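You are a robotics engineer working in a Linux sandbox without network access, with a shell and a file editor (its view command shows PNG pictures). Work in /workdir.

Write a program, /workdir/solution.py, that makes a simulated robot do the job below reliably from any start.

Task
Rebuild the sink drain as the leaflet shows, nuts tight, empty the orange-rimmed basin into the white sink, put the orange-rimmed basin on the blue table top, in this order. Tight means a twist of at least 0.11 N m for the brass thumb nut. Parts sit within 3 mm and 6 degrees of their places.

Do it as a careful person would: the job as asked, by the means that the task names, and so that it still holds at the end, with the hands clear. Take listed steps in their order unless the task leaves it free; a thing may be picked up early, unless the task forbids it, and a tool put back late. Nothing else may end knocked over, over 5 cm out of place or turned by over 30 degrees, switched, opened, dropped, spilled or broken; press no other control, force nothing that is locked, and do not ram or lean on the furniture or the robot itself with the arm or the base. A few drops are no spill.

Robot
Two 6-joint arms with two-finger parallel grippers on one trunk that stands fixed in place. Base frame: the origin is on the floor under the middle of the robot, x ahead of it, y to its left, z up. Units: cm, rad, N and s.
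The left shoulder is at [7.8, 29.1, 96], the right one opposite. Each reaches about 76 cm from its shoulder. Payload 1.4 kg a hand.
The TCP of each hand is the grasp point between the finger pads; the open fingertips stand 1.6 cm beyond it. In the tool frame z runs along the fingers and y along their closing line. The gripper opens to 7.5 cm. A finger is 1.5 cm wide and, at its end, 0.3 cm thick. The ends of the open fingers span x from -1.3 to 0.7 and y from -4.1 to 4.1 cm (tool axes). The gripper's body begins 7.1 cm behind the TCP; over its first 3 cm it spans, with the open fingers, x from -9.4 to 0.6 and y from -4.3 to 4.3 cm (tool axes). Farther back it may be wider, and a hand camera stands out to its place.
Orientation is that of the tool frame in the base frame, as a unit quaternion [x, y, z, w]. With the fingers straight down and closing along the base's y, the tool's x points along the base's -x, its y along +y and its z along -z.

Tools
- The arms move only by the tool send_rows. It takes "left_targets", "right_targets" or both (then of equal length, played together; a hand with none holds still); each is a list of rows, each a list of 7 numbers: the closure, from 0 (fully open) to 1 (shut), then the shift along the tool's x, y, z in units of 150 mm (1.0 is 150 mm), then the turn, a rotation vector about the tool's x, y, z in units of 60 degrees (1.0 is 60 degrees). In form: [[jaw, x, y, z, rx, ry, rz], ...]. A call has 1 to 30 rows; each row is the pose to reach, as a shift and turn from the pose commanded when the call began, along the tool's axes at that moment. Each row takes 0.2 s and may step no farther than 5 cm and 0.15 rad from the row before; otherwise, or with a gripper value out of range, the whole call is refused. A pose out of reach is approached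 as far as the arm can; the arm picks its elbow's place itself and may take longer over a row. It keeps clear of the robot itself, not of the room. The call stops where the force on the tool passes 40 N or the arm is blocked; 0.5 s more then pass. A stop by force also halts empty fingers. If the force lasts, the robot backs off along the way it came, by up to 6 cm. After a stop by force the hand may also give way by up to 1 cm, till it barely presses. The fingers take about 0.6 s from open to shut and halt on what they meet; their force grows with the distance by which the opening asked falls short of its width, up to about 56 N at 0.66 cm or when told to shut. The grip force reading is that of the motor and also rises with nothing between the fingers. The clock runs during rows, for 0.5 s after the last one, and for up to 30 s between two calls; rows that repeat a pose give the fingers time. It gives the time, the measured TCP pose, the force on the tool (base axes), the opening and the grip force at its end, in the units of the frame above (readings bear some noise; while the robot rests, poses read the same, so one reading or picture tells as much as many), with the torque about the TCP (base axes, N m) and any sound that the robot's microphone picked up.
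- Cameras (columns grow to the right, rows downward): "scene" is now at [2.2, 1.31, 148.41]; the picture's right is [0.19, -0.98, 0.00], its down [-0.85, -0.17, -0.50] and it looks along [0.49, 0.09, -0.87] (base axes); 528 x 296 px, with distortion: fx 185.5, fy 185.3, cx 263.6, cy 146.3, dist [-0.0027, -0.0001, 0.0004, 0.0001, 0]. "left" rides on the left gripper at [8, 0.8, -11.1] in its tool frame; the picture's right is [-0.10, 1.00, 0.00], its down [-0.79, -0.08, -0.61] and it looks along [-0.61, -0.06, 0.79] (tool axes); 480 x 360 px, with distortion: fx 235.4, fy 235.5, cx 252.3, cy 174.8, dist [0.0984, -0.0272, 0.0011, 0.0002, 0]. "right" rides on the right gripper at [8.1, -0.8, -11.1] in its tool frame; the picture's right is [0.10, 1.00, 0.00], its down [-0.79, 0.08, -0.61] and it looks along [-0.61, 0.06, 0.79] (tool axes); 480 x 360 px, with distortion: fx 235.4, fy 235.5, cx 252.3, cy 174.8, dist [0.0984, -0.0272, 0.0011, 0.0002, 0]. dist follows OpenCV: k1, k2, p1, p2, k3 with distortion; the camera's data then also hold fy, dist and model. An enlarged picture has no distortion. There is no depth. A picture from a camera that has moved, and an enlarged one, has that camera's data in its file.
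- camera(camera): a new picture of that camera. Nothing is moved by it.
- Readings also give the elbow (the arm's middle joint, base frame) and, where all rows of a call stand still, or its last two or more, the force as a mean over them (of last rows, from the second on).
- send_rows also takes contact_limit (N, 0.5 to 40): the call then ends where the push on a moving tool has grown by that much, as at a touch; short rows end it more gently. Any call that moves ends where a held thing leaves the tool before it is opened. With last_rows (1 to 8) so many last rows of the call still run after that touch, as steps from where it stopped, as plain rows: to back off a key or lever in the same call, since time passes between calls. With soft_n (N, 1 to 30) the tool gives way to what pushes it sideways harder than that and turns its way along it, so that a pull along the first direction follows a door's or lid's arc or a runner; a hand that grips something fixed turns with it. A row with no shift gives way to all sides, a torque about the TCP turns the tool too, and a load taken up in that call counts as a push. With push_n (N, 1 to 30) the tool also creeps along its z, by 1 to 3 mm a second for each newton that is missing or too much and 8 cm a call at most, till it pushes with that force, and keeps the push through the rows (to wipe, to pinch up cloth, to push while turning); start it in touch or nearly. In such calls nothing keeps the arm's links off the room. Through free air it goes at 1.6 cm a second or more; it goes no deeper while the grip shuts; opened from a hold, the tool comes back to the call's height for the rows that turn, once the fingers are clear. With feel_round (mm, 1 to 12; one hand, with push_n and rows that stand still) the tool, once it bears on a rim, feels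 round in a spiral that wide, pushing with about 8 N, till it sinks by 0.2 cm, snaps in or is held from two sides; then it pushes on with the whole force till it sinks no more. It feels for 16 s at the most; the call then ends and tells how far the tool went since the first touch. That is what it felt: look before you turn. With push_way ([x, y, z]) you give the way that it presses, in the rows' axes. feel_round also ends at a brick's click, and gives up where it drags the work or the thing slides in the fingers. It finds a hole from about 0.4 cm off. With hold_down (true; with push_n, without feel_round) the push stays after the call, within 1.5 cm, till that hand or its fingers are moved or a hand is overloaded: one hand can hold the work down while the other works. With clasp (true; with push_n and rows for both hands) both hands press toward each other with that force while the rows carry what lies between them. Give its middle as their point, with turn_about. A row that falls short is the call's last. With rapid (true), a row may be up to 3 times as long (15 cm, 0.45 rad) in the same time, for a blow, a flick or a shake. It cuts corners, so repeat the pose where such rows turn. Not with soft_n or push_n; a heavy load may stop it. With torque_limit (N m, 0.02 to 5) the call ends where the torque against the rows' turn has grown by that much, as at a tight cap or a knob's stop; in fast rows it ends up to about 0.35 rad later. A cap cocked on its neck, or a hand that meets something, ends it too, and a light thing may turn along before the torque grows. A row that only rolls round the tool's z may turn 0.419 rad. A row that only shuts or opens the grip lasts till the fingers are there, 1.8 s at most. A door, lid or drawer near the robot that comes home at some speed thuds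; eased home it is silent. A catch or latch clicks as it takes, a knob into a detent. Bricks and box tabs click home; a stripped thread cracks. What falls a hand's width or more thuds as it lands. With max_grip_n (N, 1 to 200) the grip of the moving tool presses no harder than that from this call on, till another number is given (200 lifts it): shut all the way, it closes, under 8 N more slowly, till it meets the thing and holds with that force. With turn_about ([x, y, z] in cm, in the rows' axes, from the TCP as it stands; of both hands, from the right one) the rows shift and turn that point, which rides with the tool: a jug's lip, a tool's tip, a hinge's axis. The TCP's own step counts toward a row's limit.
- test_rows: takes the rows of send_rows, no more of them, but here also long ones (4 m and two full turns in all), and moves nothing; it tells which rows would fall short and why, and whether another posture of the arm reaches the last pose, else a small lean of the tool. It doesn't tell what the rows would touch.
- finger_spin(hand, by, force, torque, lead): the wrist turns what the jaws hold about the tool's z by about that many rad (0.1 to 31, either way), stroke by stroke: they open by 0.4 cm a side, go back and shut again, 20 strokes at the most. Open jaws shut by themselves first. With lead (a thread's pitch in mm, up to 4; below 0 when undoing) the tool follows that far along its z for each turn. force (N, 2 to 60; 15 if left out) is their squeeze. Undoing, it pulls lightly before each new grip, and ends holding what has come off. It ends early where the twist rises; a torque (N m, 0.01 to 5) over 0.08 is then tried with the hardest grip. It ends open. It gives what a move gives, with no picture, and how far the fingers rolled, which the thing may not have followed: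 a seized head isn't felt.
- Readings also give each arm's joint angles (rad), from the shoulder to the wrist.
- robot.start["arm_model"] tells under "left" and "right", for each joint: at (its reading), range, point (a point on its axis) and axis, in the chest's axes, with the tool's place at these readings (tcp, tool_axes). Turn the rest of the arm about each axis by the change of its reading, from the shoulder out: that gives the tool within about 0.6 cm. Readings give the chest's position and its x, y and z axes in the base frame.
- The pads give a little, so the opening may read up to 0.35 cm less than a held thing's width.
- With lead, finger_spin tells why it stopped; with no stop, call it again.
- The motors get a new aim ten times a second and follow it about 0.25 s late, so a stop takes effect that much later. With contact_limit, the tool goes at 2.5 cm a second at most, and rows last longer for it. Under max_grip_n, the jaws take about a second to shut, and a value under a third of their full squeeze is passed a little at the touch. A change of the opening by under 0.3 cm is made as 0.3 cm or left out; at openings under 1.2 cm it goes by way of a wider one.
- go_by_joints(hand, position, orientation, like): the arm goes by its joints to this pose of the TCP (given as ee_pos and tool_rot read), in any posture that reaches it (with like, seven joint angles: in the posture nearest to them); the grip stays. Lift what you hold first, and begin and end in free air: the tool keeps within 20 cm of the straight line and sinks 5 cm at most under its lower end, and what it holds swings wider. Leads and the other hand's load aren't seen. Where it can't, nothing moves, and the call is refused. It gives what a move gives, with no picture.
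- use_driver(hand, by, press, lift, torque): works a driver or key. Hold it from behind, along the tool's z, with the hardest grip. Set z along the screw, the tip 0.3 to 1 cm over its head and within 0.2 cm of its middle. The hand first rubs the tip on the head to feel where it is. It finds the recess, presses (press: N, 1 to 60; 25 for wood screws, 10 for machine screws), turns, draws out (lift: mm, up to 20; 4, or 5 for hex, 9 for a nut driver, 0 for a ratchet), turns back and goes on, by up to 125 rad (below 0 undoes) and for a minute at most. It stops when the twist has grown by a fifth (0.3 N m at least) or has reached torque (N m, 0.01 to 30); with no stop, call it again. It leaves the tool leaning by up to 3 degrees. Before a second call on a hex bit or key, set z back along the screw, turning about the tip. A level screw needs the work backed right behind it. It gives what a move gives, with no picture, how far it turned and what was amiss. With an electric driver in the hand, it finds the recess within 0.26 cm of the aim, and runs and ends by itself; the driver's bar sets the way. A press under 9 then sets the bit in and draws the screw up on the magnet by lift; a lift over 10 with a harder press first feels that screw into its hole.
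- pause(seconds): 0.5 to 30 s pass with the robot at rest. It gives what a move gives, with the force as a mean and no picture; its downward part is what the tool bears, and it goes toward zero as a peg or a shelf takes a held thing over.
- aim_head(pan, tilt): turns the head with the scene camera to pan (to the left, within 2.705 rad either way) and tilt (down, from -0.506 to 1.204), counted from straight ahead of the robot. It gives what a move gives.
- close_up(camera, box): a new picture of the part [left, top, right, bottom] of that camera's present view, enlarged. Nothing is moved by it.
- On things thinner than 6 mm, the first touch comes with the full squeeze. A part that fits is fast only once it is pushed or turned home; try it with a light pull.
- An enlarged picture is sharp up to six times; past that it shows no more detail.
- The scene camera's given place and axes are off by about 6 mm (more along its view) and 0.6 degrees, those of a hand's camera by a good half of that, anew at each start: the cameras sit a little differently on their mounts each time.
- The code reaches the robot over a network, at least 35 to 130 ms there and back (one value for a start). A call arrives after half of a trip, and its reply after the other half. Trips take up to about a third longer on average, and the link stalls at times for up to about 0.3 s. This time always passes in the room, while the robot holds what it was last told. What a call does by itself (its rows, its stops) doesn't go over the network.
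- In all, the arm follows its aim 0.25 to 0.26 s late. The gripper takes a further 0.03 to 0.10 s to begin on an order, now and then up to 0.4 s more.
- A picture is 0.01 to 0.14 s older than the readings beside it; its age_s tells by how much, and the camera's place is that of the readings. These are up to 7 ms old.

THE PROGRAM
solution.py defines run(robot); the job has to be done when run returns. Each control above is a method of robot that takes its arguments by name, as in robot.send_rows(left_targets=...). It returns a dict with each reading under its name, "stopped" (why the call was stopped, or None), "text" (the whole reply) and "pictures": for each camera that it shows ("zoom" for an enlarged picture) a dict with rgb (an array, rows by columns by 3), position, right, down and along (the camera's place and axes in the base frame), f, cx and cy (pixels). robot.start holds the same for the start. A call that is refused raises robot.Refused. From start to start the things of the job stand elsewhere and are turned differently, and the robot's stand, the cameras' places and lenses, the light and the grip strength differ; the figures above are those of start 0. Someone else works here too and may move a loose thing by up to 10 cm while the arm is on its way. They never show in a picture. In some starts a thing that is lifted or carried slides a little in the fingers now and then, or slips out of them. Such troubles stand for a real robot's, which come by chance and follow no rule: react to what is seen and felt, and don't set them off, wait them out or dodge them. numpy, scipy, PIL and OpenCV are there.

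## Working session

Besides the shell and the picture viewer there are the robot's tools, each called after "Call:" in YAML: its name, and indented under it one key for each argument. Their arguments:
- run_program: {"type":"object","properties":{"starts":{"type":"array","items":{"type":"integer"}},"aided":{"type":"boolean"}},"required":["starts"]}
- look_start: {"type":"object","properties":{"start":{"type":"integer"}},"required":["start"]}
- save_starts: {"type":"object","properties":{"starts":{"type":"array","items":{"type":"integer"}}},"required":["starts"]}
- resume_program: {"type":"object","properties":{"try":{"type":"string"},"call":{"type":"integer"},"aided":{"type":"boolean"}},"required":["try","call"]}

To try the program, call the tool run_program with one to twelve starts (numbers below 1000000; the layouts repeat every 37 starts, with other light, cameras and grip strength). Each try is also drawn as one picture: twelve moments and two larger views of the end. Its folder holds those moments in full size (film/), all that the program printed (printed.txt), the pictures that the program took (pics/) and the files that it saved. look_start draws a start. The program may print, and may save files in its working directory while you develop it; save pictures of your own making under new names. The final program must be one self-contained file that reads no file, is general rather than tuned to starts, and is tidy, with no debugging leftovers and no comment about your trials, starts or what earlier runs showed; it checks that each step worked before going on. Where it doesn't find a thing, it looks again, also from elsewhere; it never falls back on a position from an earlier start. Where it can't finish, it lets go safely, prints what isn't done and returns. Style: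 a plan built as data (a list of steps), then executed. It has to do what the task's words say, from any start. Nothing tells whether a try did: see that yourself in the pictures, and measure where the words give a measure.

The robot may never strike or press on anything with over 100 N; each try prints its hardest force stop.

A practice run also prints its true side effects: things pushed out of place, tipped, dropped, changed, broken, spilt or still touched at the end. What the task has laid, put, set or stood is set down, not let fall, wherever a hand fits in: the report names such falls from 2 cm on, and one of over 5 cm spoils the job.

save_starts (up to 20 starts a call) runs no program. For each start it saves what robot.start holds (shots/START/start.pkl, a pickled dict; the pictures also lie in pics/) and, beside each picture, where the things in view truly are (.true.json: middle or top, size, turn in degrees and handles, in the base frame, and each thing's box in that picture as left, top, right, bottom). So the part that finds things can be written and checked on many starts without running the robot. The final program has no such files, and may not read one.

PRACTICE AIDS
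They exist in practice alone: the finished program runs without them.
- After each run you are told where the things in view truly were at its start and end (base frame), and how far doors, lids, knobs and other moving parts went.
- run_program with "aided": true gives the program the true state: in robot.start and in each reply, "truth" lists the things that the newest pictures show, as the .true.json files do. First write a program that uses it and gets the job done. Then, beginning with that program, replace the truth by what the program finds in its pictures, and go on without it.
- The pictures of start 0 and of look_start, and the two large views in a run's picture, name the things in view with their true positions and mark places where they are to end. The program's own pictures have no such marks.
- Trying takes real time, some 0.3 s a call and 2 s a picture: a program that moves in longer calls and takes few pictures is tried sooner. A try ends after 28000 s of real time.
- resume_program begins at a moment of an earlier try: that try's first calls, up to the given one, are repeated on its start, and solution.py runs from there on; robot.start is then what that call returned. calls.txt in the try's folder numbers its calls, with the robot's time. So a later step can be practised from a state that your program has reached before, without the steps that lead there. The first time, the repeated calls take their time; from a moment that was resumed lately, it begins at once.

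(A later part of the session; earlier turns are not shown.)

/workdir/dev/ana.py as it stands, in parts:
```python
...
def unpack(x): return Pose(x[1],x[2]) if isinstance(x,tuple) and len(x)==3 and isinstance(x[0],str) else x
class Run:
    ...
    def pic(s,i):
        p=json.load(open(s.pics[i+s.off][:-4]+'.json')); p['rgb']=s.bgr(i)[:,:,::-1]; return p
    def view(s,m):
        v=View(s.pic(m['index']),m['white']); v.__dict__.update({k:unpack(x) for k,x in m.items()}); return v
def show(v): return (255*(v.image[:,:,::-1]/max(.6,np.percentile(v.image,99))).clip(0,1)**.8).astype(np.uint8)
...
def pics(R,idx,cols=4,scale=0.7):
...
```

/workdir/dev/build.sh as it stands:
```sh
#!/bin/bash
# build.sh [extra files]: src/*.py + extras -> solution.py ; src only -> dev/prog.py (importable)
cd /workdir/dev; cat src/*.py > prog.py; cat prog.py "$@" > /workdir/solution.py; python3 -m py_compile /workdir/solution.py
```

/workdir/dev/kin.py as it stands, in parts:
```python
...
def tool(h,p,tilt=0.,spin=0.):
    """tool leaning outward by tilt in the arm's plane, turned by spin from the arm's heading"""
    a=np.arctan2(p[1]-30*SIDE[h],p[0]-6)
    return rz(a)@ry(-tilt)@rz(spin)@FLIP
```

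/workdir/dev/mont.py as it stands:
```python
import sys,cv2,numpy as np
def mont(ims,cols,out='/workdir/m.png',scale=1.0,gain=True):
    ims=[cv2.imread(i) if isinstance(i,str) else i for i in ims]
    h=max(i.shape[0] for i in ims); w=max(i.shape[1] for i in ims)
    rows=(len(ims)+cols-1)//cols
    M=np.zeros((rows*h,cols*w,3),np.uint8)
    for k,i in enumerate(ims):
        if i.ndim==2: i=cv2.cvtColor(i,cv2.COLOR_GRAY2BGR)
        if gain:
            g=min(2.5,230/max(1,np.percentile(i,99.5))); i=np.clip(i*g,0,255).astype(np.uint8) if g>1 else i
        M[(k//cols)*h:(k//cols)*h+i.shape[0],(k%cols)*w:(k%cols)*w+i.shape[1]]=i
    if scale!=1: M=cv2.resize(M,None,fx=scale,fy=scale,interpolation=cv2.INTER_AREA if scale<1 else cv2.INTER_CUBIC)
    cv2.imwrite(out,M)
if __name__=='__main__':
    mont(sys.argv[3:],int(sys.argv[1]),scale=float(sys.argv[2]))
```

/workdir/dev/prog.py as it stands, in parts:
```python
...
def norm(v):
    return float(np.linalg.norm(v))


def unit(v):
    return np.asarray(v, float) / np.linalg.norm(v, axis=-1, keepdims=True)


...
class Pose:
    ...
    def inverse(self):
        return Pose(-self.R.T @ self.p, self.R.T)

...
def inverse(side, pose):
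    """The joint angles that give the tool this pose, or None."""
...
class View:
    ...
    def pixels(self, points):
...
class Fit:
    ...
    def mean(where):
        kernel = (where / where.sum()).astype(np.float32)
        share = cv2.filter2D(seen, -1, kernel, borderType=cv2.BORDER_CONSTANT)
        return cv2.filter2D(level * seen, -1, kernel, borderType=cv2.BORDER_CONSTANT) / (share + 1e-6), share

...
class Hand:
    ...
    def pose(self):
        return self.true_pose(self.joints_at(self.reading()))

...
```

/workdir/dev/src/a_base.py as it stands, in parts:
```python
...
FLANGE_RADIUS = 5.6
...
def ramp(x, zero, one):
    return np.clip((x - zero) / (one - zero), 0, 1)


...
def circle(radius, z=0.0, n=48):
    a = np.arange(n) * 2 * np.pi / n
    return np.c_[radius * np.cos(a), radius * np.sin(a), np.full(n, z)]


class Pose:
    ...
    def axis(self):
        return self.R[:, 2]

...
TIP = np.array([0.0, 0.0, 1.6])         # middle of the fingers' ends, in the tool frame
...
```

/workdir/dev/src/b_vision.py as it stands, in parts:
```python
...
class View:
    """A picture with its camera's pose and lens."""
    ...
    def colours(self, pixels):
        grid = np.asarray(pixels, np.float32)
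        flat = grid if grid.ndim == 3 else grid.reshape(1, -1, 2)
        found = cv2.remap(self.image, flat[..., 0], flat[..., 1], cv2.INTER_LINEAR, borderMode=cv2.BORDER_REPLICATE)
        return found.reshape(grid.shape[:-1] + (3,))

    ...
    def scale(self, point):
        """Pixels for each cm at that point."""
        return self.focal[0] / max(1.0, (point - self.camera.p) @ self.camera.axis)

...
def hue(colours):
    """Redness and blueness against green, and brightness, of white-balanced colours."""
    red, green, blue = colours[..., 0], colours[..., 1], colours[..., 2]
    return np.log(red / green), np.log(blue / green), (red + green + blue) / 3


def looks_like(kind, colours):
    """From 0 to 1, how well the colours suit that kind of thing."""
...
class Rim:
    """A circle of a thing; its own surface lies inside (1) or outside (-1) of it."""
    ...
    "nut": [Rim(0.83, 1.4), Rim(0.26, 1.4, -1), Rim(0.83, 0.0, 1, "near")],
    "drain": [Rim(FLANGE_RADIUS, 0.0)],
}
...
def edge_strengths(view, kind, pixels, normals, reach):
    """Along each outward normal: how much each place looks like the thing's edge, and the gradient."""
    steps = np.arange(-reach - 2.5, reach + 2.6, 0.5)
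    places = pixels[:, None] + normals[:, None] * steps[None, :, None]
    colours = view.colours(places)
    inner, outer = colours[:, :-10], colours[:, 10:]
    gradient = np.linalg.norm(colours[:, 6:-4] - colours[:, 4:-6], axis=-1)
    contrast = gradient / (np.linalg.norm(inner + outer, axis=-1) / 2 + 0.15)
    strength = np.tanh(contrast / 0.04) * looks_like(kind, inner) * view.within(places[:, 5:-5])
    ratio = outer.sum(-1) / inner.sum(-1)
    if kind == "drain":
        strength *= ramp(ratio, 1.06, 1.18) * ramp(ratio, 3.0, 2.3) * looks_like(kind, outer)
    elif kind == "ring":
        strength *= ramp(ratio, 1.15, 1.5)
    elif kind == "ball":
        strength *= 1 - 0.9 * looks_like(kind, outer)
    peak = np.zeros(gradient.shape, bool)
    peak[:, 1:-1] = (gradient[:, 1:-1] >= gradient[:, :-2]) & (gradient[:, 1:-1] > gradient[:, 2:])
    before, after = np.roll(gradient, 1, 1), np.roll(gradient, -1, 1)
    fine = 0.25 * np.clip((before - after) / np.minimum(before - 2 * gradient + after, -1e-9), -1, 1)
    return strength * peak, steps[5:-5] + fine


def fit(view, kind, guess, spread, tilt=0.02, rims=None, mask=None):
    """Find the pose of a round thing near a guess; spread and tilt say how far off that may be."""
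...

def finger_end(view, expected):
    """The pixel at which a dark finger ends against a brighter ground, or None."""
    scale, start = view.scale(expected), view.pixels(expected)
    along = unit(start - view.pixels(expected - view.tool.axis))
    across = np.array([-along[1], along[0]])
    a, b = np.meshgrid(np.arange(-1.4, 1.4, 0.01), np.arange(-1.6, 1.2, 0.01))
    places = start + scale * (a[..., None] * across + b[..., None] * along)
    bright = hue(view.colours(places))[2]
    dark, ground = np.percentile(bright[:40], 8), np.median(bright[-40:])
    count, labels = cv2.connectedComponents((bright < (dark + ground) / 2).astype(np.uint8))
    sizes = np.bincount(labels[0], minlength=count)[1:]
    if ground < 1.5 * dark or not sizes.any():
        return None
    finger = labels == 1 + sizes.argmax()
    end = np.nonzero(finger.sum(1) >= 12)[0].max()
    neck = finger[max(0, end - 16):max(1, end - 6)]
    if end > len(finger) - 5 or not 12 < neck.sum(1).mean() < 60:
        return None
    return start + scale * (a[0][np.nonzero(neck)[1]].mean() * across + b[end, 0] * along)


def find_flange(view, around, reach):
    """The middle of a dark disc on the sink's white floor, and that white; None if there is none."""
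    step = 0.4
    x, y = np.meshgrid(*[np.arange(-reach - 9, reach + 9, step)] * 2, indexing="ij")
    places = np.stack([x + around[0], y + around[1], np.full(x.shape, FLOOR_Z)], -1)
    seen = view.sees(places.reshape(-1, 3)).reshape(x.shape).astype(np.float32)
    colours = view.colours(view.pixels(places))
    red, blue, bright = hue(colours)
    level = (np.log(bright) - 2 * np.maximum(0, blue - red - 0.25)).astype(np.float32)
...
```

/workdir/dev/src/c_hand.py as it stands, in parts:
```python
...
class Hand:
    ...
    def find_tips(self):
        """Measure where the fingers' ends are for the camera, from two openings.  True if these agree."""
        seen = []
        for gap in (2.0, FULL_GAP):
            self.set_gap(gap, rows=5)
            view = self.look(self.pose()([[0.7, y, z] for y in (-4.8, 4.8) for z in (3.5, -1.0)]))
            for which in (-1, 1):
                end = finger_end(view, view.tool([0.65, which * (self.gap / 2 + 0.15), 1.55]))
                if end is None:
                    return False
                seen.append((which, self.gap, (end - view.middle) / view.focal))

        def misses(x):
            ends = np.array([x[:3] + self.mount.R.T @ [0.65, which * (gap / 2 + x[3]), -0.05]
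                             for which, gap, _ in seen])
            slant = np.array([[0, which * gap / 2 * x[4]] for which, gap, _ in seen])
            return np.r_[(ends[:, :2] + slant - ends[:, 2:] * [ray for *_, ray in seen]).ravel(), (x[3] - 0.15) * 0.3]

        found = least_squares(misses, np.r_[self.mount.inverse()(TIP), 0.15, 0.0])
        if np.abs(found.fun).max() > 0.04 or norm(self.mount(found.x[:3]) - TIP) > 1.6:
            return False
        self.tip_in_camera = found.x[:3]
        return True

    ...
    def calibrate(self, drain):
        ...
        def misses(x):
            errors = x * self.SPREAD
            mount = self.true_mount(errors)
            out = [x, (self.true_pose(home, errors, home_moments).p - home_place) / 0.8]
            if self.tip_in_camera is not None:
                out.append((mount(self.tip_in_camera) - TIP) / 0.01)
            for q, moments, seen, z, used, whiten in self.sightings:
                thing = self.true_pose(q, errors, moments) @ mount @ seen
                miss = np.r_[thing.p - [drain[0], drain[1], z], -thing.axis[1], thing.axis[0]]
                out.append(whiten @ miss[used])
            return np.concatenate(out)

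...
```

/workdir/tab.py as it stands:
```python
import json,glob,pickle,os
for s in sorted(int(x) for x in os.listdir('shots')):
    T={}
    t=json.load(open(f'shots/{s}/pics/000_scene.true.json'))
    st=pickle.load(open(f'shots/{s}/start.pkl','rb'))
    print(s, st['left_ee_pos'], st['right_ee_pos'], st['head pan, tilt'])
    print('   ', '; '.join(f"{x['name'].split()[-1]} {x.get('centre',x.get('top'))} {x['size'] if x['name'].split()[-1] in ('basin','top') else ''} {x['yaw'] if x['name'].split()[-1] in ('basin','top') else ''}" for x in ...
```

```bash
cd /workdir; cat runs/010_start1/lines.txt; cat runs/010_start1/printed.txt; ls runs/010_start1 runs/010_start1/pics; cat dev/ana.py; cat runs/010_start1/calls.txt | cut -c1-150
```

```text
      fit#0 p4 drain at [48.04 -6.37 67.  ] d [ 0.04 -0.17  0.  ] tilt [-0.4  0.2] sup 1.00 seen 1.00 err 0.08
[5 10s p4] drain [48.04 -6.37 67.  ] [151.33 155.88 158.23]
      fit#1 p5 drain at [46.76 -4.82 66.31] d [ 0.31  0.34 -0.69] tilt [0.1 2.2] sup 1.00 seen 1.00 err 0.07
      fit#2 p5 drain at [46.75 -4.82 66.32] d [-0. -0.  0.] tilt [0.1 2.2] sup 1.00 seen 1.00 err 0.07
      fit#3 p8 drain at [48.22 -6.55 67.12] d [-0.03  0.01  0.12] tilt [-0.2  0.4] sup 1.00 seen 1.00 err 0.07
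      fit#4 p8 drain at [48.21 -6.55 67.12] d [-0. -0.  0.] tilt [-0.2  0.4] sup 1.00 seen 1.00 err 0.07
      fit#5 p9 drain at [47.86 -5.9  67.09] d [ 0.02 -0.13  0.09] tilt [-0.1 -0.1] sup 1.00 seen 1.00 err 0.10
      fit#6 p9 drain at [47.86 -5.9  67.09] d [-0. -0.  0.] tilt [-0.1 -0.1] sup 1.00 seen 1.00 err 0.09
      fit#7 p10 drain at [48.07 -6.43 66.95] d [ 0.23  0.14 -0.05] tilt [-0.4  0.3] sup 0.98 seen 1.00 err 0.11
      fit#8 p10 drain at [48.07 -6.43 66.95] d [-0. -0.  0.] tilt [-0.4  0.3] sup 0.98 seen 1.00 err 0.13
[28 44s p10] right [-2.13 -0.46  0.28 -1.19 -0.22  4.54] [ 0.3  -0.38  0.3 ] [ 0.04  0.04 -0.14  0.06] [ 0.38 -0.   -0.31] [-0.04 -0.35  0.02] [150.42 161.94 166.33] [-0.31 -0.    1.96]
      fit#9 p11 drain at [46.86 -3.73 66.25] d [ 0.41 -0.17 -0.75] tilt [ 2.8 -2. ] sup 0.68 seen 1.00 err 0.09
      fit#10 p11 drain at [46.86 -3.74 66.24] d [ 0.   -0.   -0.01] tilt [ 2.7 -2. ] sup 0.68 seen 1.00 err 0.08
      fit#11 p12 drain at [49.43 -2.52 62.77] d [ 2.59  1.05 -4.23] tilt [ 2.5 -2.3] sup 0.86 seen 1.00 err 0.19
      fit#12 p12 drain at [49.48 -2.5  62.69] d [ 0.05  0.02 -0.08] tilt [ 2.3 -2.3] sup 0.86 seen 1.00 err 0.16
      fit#13 p15 drain at [45.22 -9.66 67.5 ] d [-1.42  0.51  0.5 ] tilt [-1.8  0.9] sup 0.91 seen 0.70 err 0.18
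      fit#14 p15 drain at [45.22 -9.65 67.51] d [0.   0.01 0.01] tilt [-1.9  0.9] sup 0.91 seen 0.70 err 0.17
      fit#15 p17 drain at [47.93 -6.77 67.83] d [-1.51  1.79  0.83] tilt [0.7 0.6] sup 0.79 seen 0.96 err 0.27
      fit#16 p17 drain at [47.93 -6.77 67.83] d [ 0.  0. -0.] tilt [0.7 0.6] sup 0.79 seen 0.96 err 0.27
      fit#17 p19 drain at [47.91 -6.5  66.72] d [ 0.07 -0.34 -0.28] tilt [0.  0.7] sup 0.81 seen 1.00 err 0.22
      fit#18 p19 drain at [47.91 -6.5  66.72] d [-0.  0.  0.] tilt [0.  0.7] sup 0.81 seen 1.00 err 0.24
      fit#19 p21 drain at [47.89 -6.47 65.15] d [ 1.25 -1.5  -1.85] tilt [ 0.3 -0.4] sup 0.90 seen 1.00 err 0.23
      fit#20 p21 drain at [47.9  -6.48 65.15] d [ 0.   -0.01 -0.01] tilt [ 0.3 -0.4] sup 0.90 seen 1.00 err 0.23
[5 10s p4] drain [48.04 -6.37 67.  ] [151.33 155.88 158.23]
[28 44s p10] right [-2.13 -0.46  0.28 -1.19 -0.22  4.54] [ 0.3  -0.38  0.3 ] [ 0.04  0.04 -0.14  0.06] [ 0.38 -0.   -0.31] [-0.04 -0.35  0.02] [150.42 161.94 166.33] [-0.31 -0.    1.96]
Traceback (most recent call last):
  File "solution.py", line 1000, in run
    s.calibrate(h); say(h.name,np.degrees(h.errors[:6]),h.errors[6:9],np.degrees(h.errors[9:13]),h.errors[13:16],np.degrees(h.errors[16:]),h.white,h.mount(h.tip_in_camera),loud=True)
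    ~~~~~~~~~~~^^^
  File "solution.py", line 926, in calibrate
    raise Trouble("the %s arm could not be calibrated" % hand.name)
<run_path>.Trouble: the left arm could not be calibrated

runs/010_start1:
calls.txt
film
film.png
lines.txt
log.pkl
pics
printed.txt
solution.py

runs/010_start1/pics:
000_left.json
000_left.png
000_right.json
000_right.png
000_scene.json
000_scene.png
005_scene.json
005_scene.png
006_zoom.json
006_zoom.png
011_zoom.json
011_zoom.png
013_zoom.json
013_zoom.png
016_zoom.json
016_zoom.png
022_zoom.json
022_zoom.png
028_zoom.json
028_zoom.png
034_zoom.json
034_zoom.png
044_zoom.json
044_zoom.png
050_zoom.json
050_zoom.png
052_zoom.json
052_zoom.png
055_zoom.json
055_zoom.png
060_zoom.json
060_zoom.png
062_zoom.json
062_zoom.png
067_zoom.json
067_zoom.png
069_zoom.json
069_zoom.png
075_zoom.json
075_zoom.png
078_zoom.json
078_zoom.png
084_zoom.json
084_zoom.png
086_zoom.json
086_zoom.png
from prog import *
import pickle,glob,json,sys,os
from mont import mont
np.set_printoptions(precision=2,suppress=True,linewidth=200)
def unpack(x): return Pose(x[1],x[2]) if isinstance(x,tuple) and len(x)==3 and isinstance(x[0],str) else x
class Run:
    def __init__(s,d=-1):
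        s.dir=sorted(glob.glob('/workdir/runs/*/log.pkl'))[d][:-8] if isinstance(d,int) and d<0 else glob.glob('/workdir/runs/%03d_*'%int(d))[0]
        s.__dict__.update(pickle.load(open(s.dir+'/log.pkl','rb'))); s.pics=sorted(glob.glob(s.dir+'/pics/*.png'),key=lambda f:int(os.path.basename(f).split('_')[0]))
        s.off=len([f for f in s.pics if os.path.basename(f).startswith('000_')])-3
    def bgr(s,i): return cv2.imread(s.pics[i+s.off])
    def pic(s,i):
        p=json.load(open(s.pics[i+s.off][:-4]+'.json')); p['rgb']=s.bgr(i)[:,:,::-1]; return p
    def view(s,m):
        v=View(s.pic(m['index']),m['white']); v.__dict__.update({k:unpack(x) for k,x in m.items()}); return v
def show(v): return (255*(v.image[:,:,::-1]/max(.6,np.percentile(v.image,99))).clip(0,1)**.8).astype(np.uint8)
def draw(v,kind,pose,im=None,rims=None,col=(0,0,255)):
    im=show(v) if im is None else im
    P=pose(outline(kind,pose,v.camera.p,rims)[0])
    for u in v.pixels(P[v.sees(P)]): cv2.circle(im,tuple(np.int32(u*16).tolist()),10,col,-1,cv2.LINE_AA,4)
    return im
def pics(R,idx,cols=4,scale=0.7):
    ims=[]
    for i in idx:
        F=[f for f in R.fits if f['view']['index']==i]
        if F:
            v=R.view(F[-1]['view']); im=show(v); last={f['kind']:f for f in F}
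            for f in last.values(): draw(R.view(f['view']),f['kind'],unpack(f['pose']),im,f['rims'] and [Rim(*r) for r in f['rims']],(0,0,255) if f['support']>.6 else (255,0,255))
        else: im=show(View(R.pic(i)))
        cv2.putText(im,str(i),(3,22),0,0.8,(0,255,0),2); ims.append(im)
    mont(ims,cols,scale=scale,gain=False)
if __name__=='__main__':
    pics(Run(int(sys.argv[1])),eval('np.r_[%s]'%sys.argv[2]),int(sys.argv[3]) if len(sys.argv)>3 else 4,float(sys.argv[4]) if len(sys.argv)>4 else 0.7)
1 3.8 s send_rows
2 9.2 s send_rows
3 10.3 s aim_head
4 10.3 s camera
5 10.4 s close_up
6 15.9 s send_rows
7 16.7 s send_rows
8 17.8 s send_rows
9 17.9 s close_up
10 20.0 s send_rows
11 20.0 s close_up
12 22.0 s send_rows
13 22.1 s close_up
14 23.0 s send_rows
15 26.2 s send_rows
16 27.1 s send_rows
17 28.3 s send_rows
18 28.4 s close_up
19 29.5 s send_rows
20 34.9 s send_rows
21 35.8 s send_rows
22 37.0 s send_rows
23 37.1 s close_up
24 38.2 s send_rows
25 41.3 s send_rows
26 42.6 s send_rows
27 43.8 s send_rows
28 43.8 s close_up
29 46.6 s send_rows
30 51.8 s send_rows
31 58.4 s send_rows
32 59.9 s send_rows
33 60.7 s send_rows
34 61.9 s send_rows
35 61.9 s close_up
36 62.8 s send_rows
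37 66.0 s send_rows
38 66.8 s send_rows
39 67.9 s send_rows
40 68.0 s close_up
41 70.0 s send_rows
42 70.1 s close_up
43 72.1 s send_rows
44 72.2 s close_up
45 77.6 s send_rows
46 78.4 s send_rows
47 79.6 s send_rows
48 79.6 s close_up
49 81.7 s send_rows
50 81.7 s close_up
51 84.7 s send_rows
52 86.0 s send_rows
53 87.2 s send_rows
54 87.2 s close_up
55 88.9 s send_rows
56 88.9 s close_up
57 90.4 s send_rows
58 92.4 s send_rows
59 93.5 s send_rows
60 94.7 s send_rows
61 94.8 s close_up
62 96.5 s send_rows
63 96.5 s close_up
64 97.8 s send_rows
65 100.7 s send_rows
66 101.5 s send_rows
67 102.7 s send_rows
68 102.7 s close_up
69 104.4 s send_rows
70 104.5 s close_up
```

```bash
cd /workdir/dev; python3 ana.py 10 "5:8,11:23" 4 0.85
```

```text
(no output)
```

View /workdir/m.png

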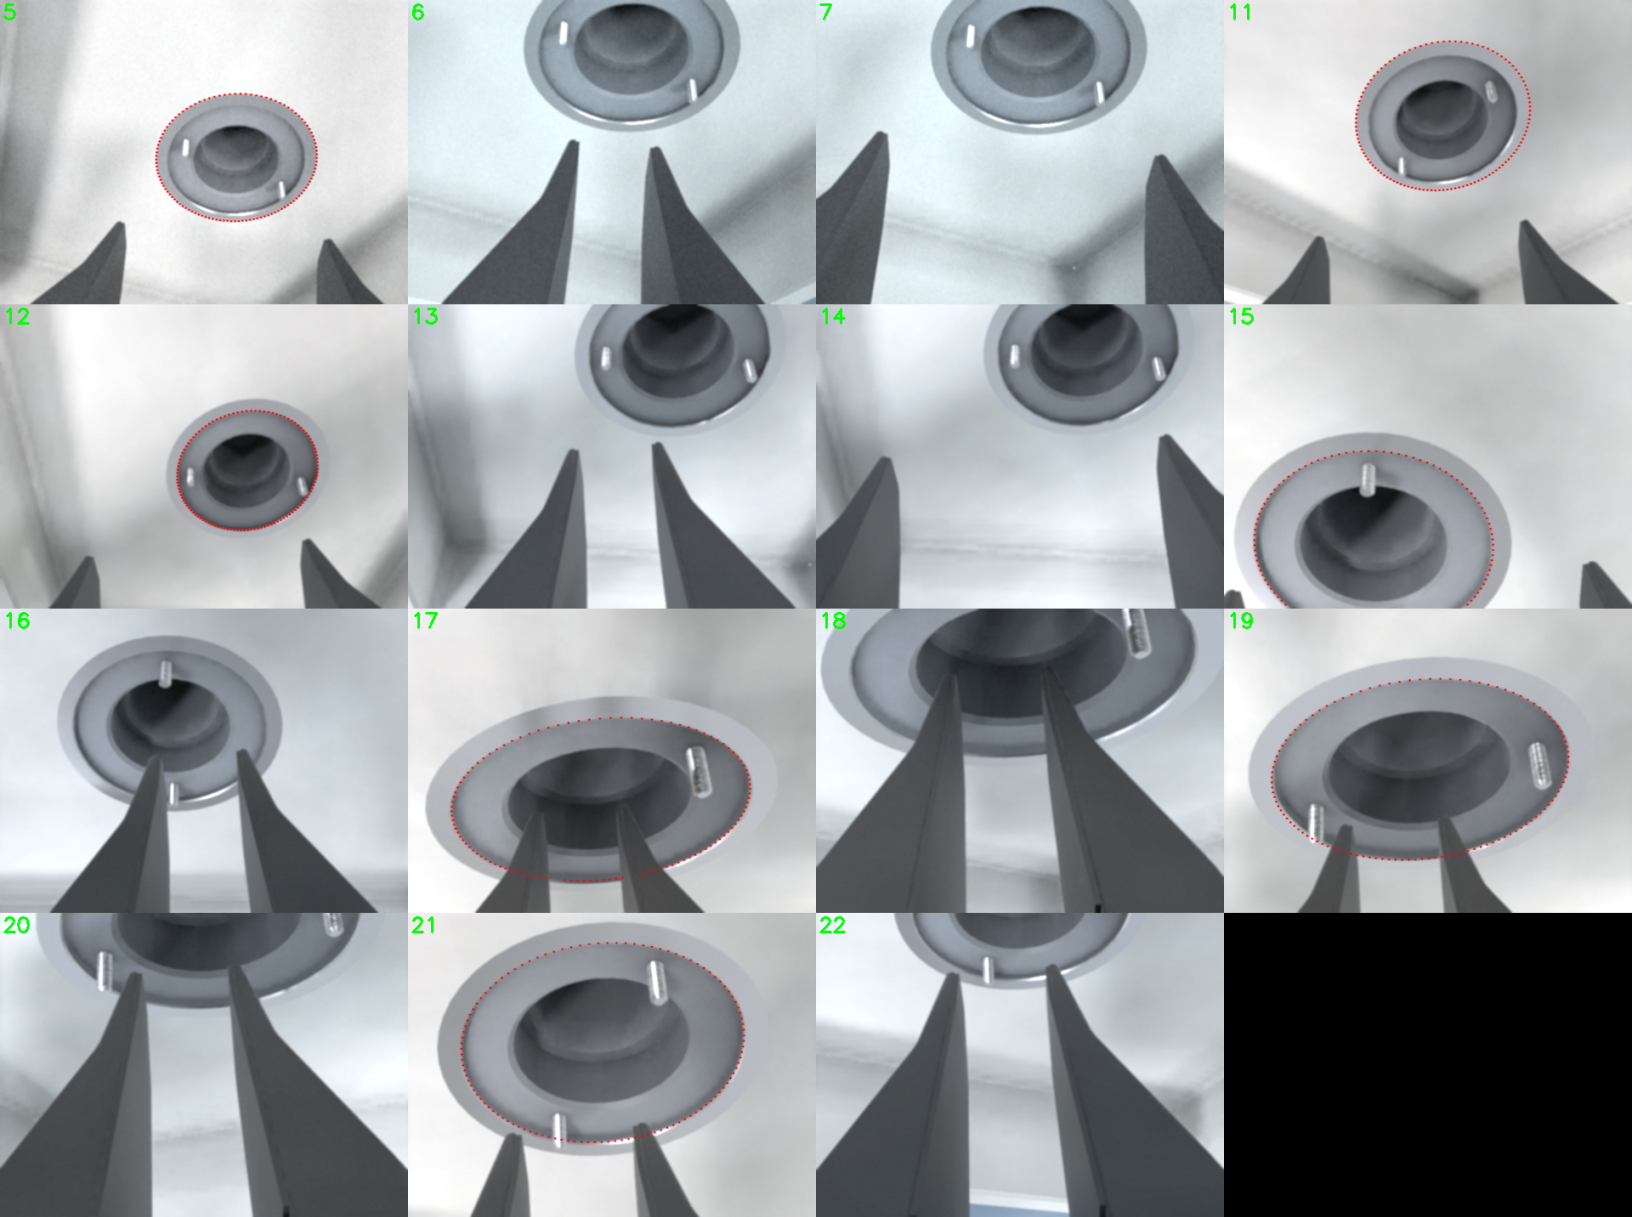

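View /workdir/runs/010_start1/film.png

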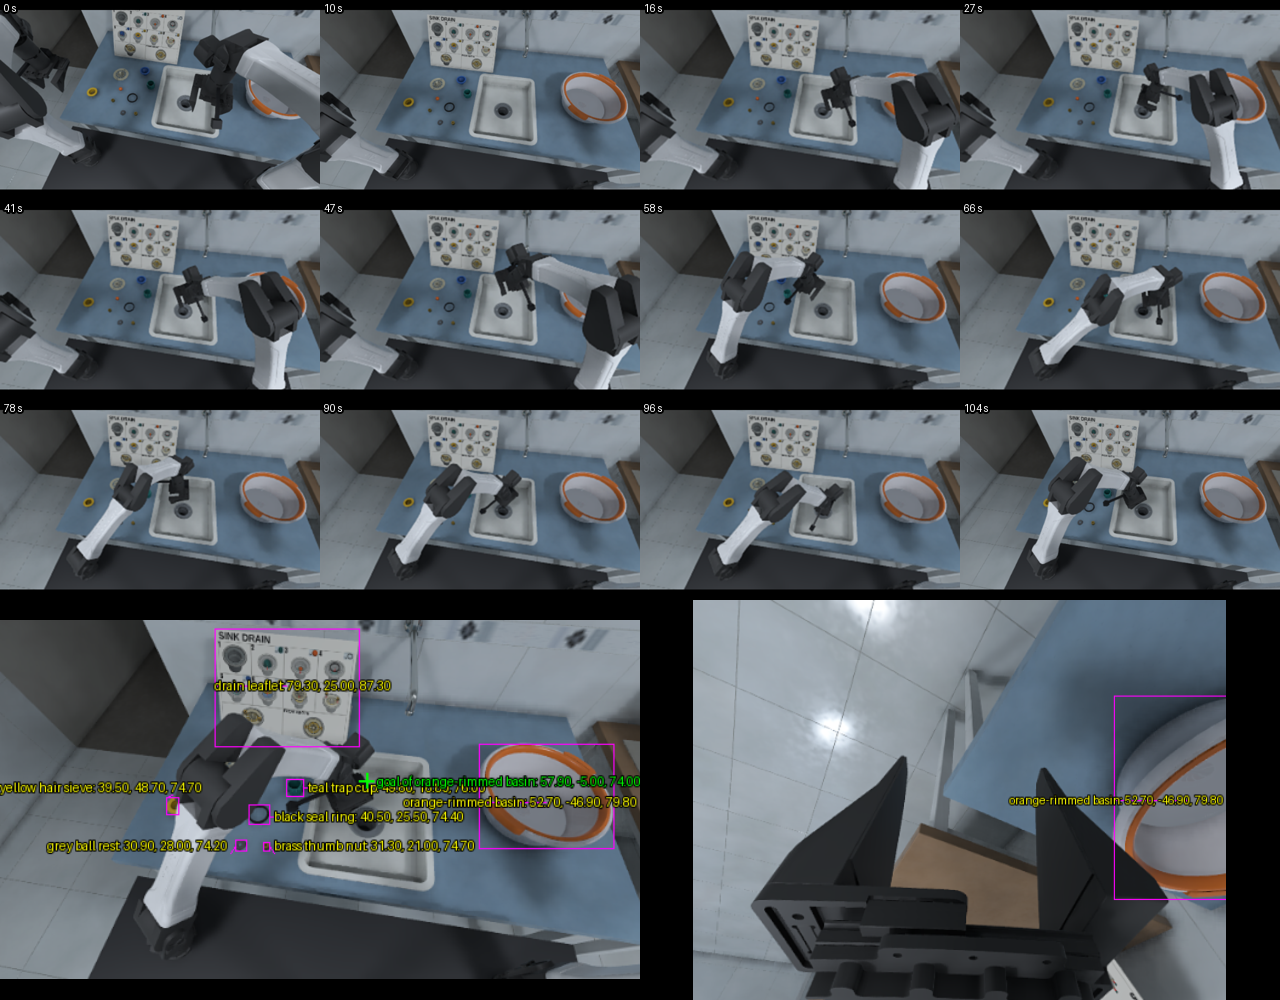

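```bash
cd /workdir/dev; cat > rz.py <<'EOF'
from ana import *
def rzmap(v,pose,rs,zs):
    """edge strength of circle (r,z) in near and far halves"""
    eye=pose.inverse()(v.camera.p); a0=np.arctan2(eye[1],eye[0])
    g=np.log(v.image+0.05); gx=cv2.Sobel(g,cv2.CV_32F,1,0)/8; gy=cv2.Sobel(g,cv2.CV_32F,0,1)/8
    out=[]
    for lo in (0,np.pi):
        a=a0+lo+np.linspace(-1.5,1.5,41); M=np.zeros((len(zs),len(rs)))
        for i,z in enumerate(zs):
            P=np.stack([rs[:,None]*np.cos(a),rs[:,None]*np.sin(a),np.full((len(rs),len(a)),z)],-1)
            T=np.stack([-np.sin(a),np.cos(a),0*a],-1)
            u=v.pixels(pose(P)); n=unit(v.pixels(pose(P+0.01*T))-u)[...,::-1]*[1,-1]; u=u.astype(np.float32)
            d=cv2.remap(gx,u[...,0],u[...,1],1)*n[...,:1]+cv2.remap(gy,u[...,0],u[...,1],1)*n[...,1:]
            M[i]=np.tanh(np.linalg.norm(d,axis=-1)/0.05).mean(1)
        out.append(M)
    return out
def showmaps(maps,rs,zs,k=4):
    ims=[]
    for M in maps:
        im=cv2.applyColorMap((255*(M/M.max())**1.5).astype(np.uint8),cv2.COLORMAP_INFERNO)[::-1]; im=cv2.resize(im,None,fx=k,fy=k,interpolation=cv2.INTER_LINEAR)
        for r in np.arange(np.ceil(rs[0]*2)/2,rs[-1],0.5):
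            x=int((r-rs[0])/(rs[1]-rs[0])*k+k/2); cv2.line(im,(x,0),(x,8),(0,255,0)); cv2.putText(im,'%.1f'%r,(x-10,20),0,0.4,(0,255,0))
        for z in np.arange(np.ceil(zs[0]*2)/2,zs[-1],0.5):
            y=int((zs[-1]-z)/(zs[1]-zs[0])*k+k/2); cv2.line(im,(0,y),(8,y),(0,255,0)); cv2.putText(im,'%.1f'%z,(10,y+4),0,0.4,(0,255,0))
        ims.append(im)
        from scipy.ndimage import maximum_filter
        pk=np.argwhere((M==maximum_filter(M,5))&(M>0.45*M.max()))
        print(sorted([(round(float(rs[j]),2),round(float(zs[i]),2),round(float(M[i,j]),2)) for i,j in pk],key=lambda t:-t[2])[:10])
    return ims
EOF
cat > b1.py <<'EOF'
from rz import *
import prog
R=Run(10)
rs=np.arange(2.0,6.0,0.025); zs=np.arange(-3.5,0.6,0.025); S=0
for k in (1,3,5,7,9):
    f=R.fits[k]; v=R.view(f['view']); pose=unpack(f['pose'])
    S=S+np.array(rzmap(v,pose,rs,zs))/5
mont(showmaps(S,rs,zs),2,scale=1,gain=False)
EOF
python3 b1.py
cat > b2.py <<'EOF'
from ana import *
R=Run(10)
import json
for i in (6,7,13,14): print(i,R.pics[i+R.off], json.load(open(R.pics[i+R.off][:-4]+'.json')).keys())
for k in (9,10,11,40,41,42,43): print(R.calls[k][0],{a:b for a,b in R.calls[k][2].items() if 'gap' in a})
EOF
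python3 b2.py
```

```text
[(3.05, -0.65, 1.0), (5.6, -0.0, 0.96), (3.25, -0.35, 0.89), (4.82, -0.08, 0.88), (2.67, -1.1, 0.81), (2.47, -1.63, 0.8), (2.57, -1.43, 0.79), (4.57, -0.45, 0.77), (4.6, -0.18, 0.72), (4.77, 0.15, 0.72)]
[(3.02, -0.6, 1.0), (4.85, -0.13, 0.99), (4.77, -0.05, 0.99), (4.6, -0.23, 0.95), (4.72, -0.35, 0.94), (5.6, -0.0, 0.94), (4.45, 0.27, 0.94), (5.05, -0.75, 0.93), (4.22, 0.27, 0.91), (4.25, 0.45, 0.91)]
6 /workdir/runs/010_start1/pics/013_zoom.png dict_keys(['position', 'right', 'down', 'along', 'f', 'cx', 'cy', 'age_s'])
7 /workdir/runs/010_start1/pics/016_zoom.png dict_keys(['position', 'right', 'down', 'along', 'f', 'cx', 'cy', 'age_s'])
13 /workdir/runs/010_start1/pics/052_zoom.png dict_keys(['position', 'right', 'down', 'along', 'f', 'cx', 'cy', 'age_s'])
14 /workdir/runs/010_start1/pics/055_zoom.png dict_keys(['position', 'right', 'down', 'along', 'f', 'cx', 'cy', 'age_s'])
send_rows {'left_finger_gap': 7.49, 'right_finger_gap': 1.95}
close_up {}
send_rows {'left_finger_gap': 7.49, 'right_finger_gap': 7.46}
send_rows {'left_finger_gap': 2.01, 'right_finger_gap': 7.46}
close_up {}
send_rows {'left_finger_gap': 7.49, 'right_finger_gap': 7.46}
close_up {}
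```

View /workdir/m.png

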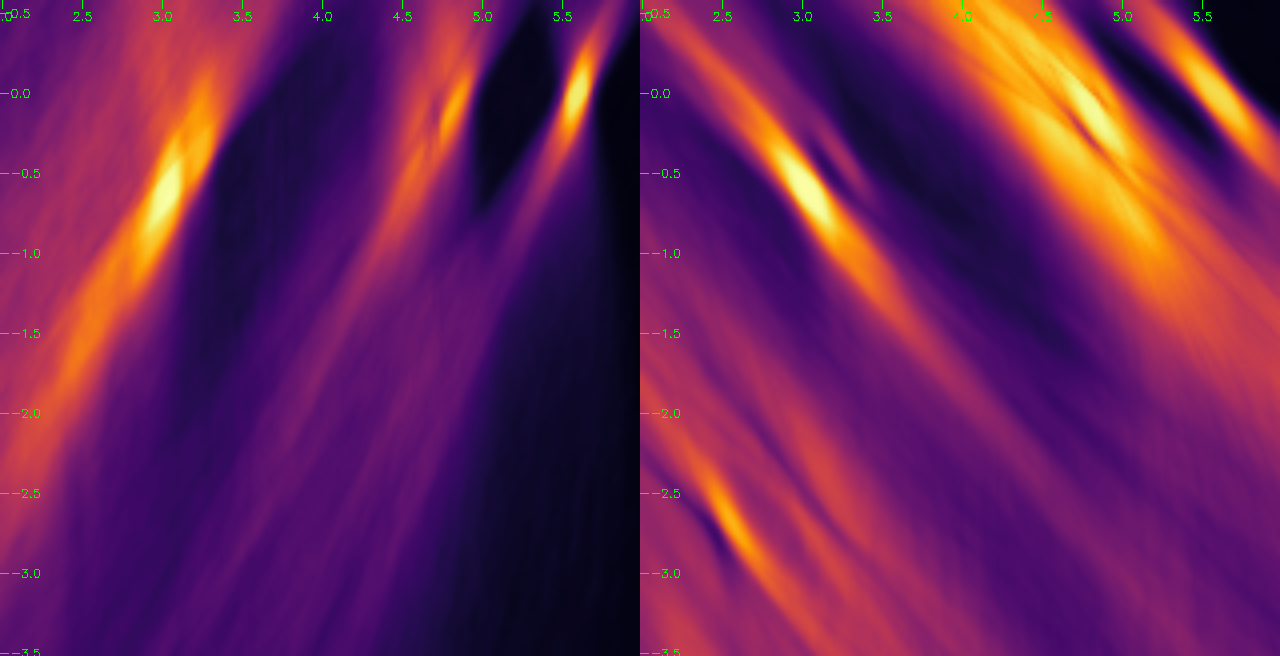

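```bash
cd /workdir/dev; cat > b2.py <<'EOF'
from ana import *
R=Run(10)
class L: pass
def views(name,idx,gaps):
    first=json.load(open(R.dir+'/pics/000_%s.json'%name)); 
    out=[]
    c=R.calls[0][2]
    f=R.fits[1 if name=='right' else 11]; v0=R.view(f['view']); mount=v0.tool.inverse()@v0.camera
    print('mount',mount.p)
    ims=[];seen=[]
    for i,g in zip(idx,gaps):
        v=View(R.pic(i)); v.tool=v.camera@mount.inverse(); im=show(v)
        for w in (-1,1):
            ex=v.tool([0.65,w*(g/2+.15),1.55]); e=finger_end(v,ex); print(i,w,v.pixels(ex),e)
            cv2.circle(im,tuple(np.int32(v.pixels(ex)).tolist()),3,(255,0,0),-1)
            if e is not None: cv2.circle(im,tuple(np.int32(e).tolist()),1,(0,0,255),-1); seen.append((w,g,(e-v.middle)/v.focal))
        ims.append(im)
    def misses(x):
        ends = np.array([x[:3] + mount.R.T @ [0.65, which * (gap / 2 + x[3]), -0.05] for which, gap, _ in seen])
        slant = np.array([[0, which * gap / 2 * x[4]] for which, gap, _ in seen])
        return np.r_[(ends[:, :2] + slant - ends[:, 2:] * [ray for *_, ray in seen]).ravel(), (x[3] - 0.15) * 0.3]
    F=least_squares(misses, np.r_[mount.inverse()(TIP), 0.15, 0.0]); print(F.fun.round(3),mount(F.x[:3]),F.x[3:])
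    return ims
mont(views('right',(6,7),(1.95,7.46))+views('left',(13,14),(2.01,7.49)),2,scale=1.5,gain=False)
EOF
python3 b2.py
```

```text
mount [  7.99  -0.84 -10.94]
6 -1 [196.22 162.29] [194.54 166.  ]
6 1 [292.03 170.35] [290.52 173.99]
7 -1 [ 76.35 152.2 ] [ 78.66 155.54]
7 1 [406.89 180.02] [401.74 182.57]
[ 0.   -0.01 -0.   -0.01 -0.    0.01  0.    0.01  0.01] [-0.31 -0.    1.96] [ 0.19 -0.  ]
mount [  8.07   0.67 -11.01]
13 -1 [185.25 170.52] [194.51 170.71]
13 1 [283.71 162.03] [292.88 164.3 ]
14 -1 [ 70.86 180.38] None
14 1 [402.95 151.75] [408.77 155.37]
[ 0.    0.01 -0.   -0.01  0.    0.01  0.01] [-0.25  0.2   1.93] [0.18 0.02]
```

View /workdir/m.png

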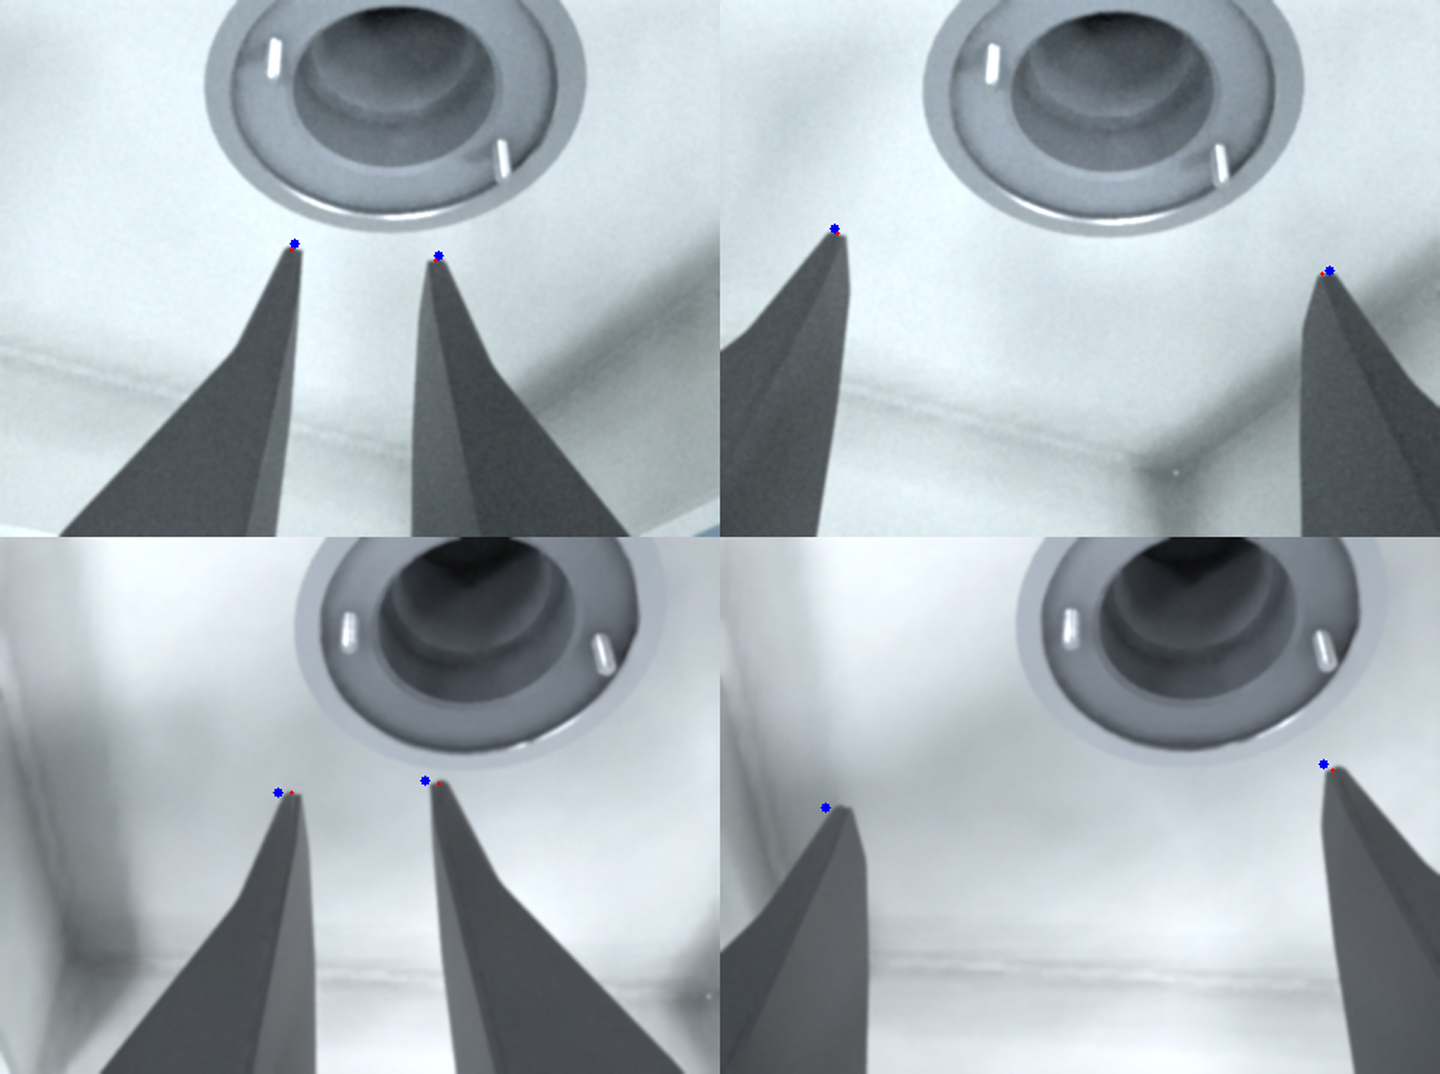

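```bash
cd /workdir/dev; python3 ../tab.py | cut -c1-230 | head -50; python3 - <<'EOF'
import re
p='src/b_vision.py'; s=open(p).read()
a=s.index('def finger_end'); b=s.index('def find_flange')
s=s[:a]+'''def finger_corner(view, which, gap):
    """The pixel of the outer corner of a dark finger's end against a brighter ground, or None."""
    ends = view.tool([[0.7, which * (gap / 2 + y), z] for y, z in ((0.3, 1.6), (0.5, 0.1), (0.0, 1.6))])
    corner, back, inner = view.pixels(ends)
    steps = np.arange(-1.2, 1.2, 0.008) * view.scale(ends[0])
    places = corner + np.stack(np.meshgrid(steps, steps), -1)
    score = 1.0
    for along, other, shares in ((back - corner, inner - corner, np.linspace(0.1, 0.8, 8)),
                                 (inner - corner, back - corner, np.linspace(0.3, 0.7, 3))):
        out = unit(along)[::-1] * [1.2, -1.2]
        out *= -np.sign(out @ other)
        sides = [[hue(view.colours(places + share * along + way * out))[2] for share in shares] for way in (1, -1)]
        score = score * np.clip(np.log(np.divide(*sides)), 0, None).mean(0) * ramp(np.mean(sides[1], 0), 0.9, 0.7)
    if score.max() < 0.02:
        return None
    best = places[np.unravel_index(score.argmax(), score.shape)]
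    weights = np.clip(score - 0.8 * score.max(), 0, None) * (np.linalg.norm(places - best, axis=-1) < 4)
    return np.tensordot(weights, places, 2) / weights.sum()


'''+s[b:]
s=s.replace('"drain": [Rim(FLANGE_RADIUS, 0.0)],','"drain": [Rim(FLANGE_RADIUS, 0.0), Rim(4.82, -0.08), Rim(3.03, -0.62)],')
s=s.replace("strength *= ramp(ratio, 1.06, 1.18) * ramp(ratio, 3.0, 2.3) * looks_like(kind, outer)","strength *= ramp(ratio, 1.0, 1.06) * looks_like(kind, outer)")
open(p,'w').write(s)
p='src/c_hand.py'; s=open(p).read()
s=s.replace("end = finger_end(view, view.tool([0.65, which * (self.gap / 2 + 0.15), 1.55]))","end = finger_corner(view, which, self.gap)")
s=s.replace("self.mount.R.T @ [0.65, which * (gap / 2 + x[3]), -0.05]","self.mount.R.T @ [0.7, which * (gap / 2 + x[3]), 0.0]").replace("(x[3] - 0.15) * 0.3","(x[3] - 0.3) * 0.1").replace("self.mount.inverse()(TIP), 0.15, 0.0","self.mount.inverse()(TIP), 0.3, 0.0")
s=s.replace("home_place) / 0.8]","home_place) / [1.6, 1.6, 0.6]]")
open(p,'w').write(s)
EOF
./build.sh; sed -i 's/e=finger_end(v,ex)/e=finger_corner(v,w,g)/; s/\[0.65,w\*(g\/2+.15),1.55\]/[0.7,w*(g\/2+.3),1.6]/; s/\[0.65, which \* (gap \/ 2 + x\[3\]), -0.05\]/[0.7, which*(gap\/2+x[3]),0]/; s/(x\[3\] - 0.15) \* 0.3/(x[3]-.3)*.1/' b2.py; time python3 b2.py
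cat > b3.py <<'EOF'
from ana import *
R=Run(10)
for k in (0,1,3,5,7,9,11,13,15,17,19):
    f=R.fits[k]; v=R.view(f['view']); g=unpack(f['guess'])
    if k>10:
        pass
    F=fit(v,'drain',g,1.0,0.05); F=fit(v,'drain',F.pose,1.0,0.05); print(k,F.pose.p,unpack(f['pose']).p,np.degrees(F.pose.axis[:2]),'%.2f %.2f %.2f'%(F.support,F.seen,F.error))
EOF
python3 b3.py
```

```text
mount [  7.99  -0.84 -10.94]
6 -1 [190.   158.79] [188.63 164.47]
6 1 [298.52 167.96] [296.96 173.53]
7 -1 [ 70.06 148.66] [ 70.43 154.66]
7 1 [413.16 177.64] [410.76 182.78]
[ 0.01  0.    0.01 -0.   -0.01  0.   -0.01  0.    0.  ] [-0.19 -0.01  1.66] [ 0.31 -0.  ]
mount [  8.07   0.67 -11.01]
13 -1 [178.74 168.13] [188.01 171.23]
13 1 [289.91 158.51] [298.76 162.34]
14 -1 [ 64.56 178.  ] [ 74.91 179.98]
14 1 [409.23 148.2 ] [416.66 153.22]
[-0. -0. -0.  0.  0.  0.  0. -0.  0.] [-0.17  0.2   1.7 ] [0.31 0.01]
0 [47.71 -6.32 67.6 ] [48.04 -6.37 67.  ] [-0.2   0.19] 0.99 1.00 0.12
1 [46.74 -4.84 66.33] [46.76 -4.82 66.31] [0.26 2.14] 0.98 1.00 0.18
3 [48.22 -6.55 67.11] [48.22 -6.55 67.12] [-0.28  0.32] 0.90 1.00 0.23
5 [47.86 -5.9  67.09] [47.86 -5.9  67.09] [-0.02  0.06] 0.95 1.00 0.24
7 [48.07 -6.43 66.95] [48.07 -6.43 66.95] [-0.39  0.23] 0.93 1.00 0.22
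9 [46.86 -3.75 66.22] [46.86 -3.73 66.25] [ 2.74 -1.89] 0.92 1.00 0.18
11 [46.89 -3.47 66.83] [49.43 -2.52 62.77] [ 2.27 -2.11] 0.98 1.00 0.15
13 [45.67 -6.84 70.89] [45.22 -9.66 67.5 ] [-1.27  1.11] 0.97 0.76 0.24
15 [49.37 -9.06 65.55] [47.93 -6.77 67.83] [ 1.83 -3.61] 0.29 1.00 0.43
17 [45.35 -5.64 68.68] [47.91 -6.5  66.72] [-0.12  0.04] 0.74 1.00 0.44
19 [46.4  -3.43 68.44] [47.89 -6.47 65.15] [ 0.31 -0.38] 0.88 1.00 0.31Traceback (most recent call last):
  File "/workdir/dev/../tab.py", line 2, in <module>
    for s in sorted(int(x) for x in os.listdir('shots')):
                                    ~~~~~~~~~~^^^^^^^^^
FileNotFoundError: [Errno 2] No such file or directory: 'shots'

real	0m2.330s
user	0m2.023s
sys	0m0.294s
```

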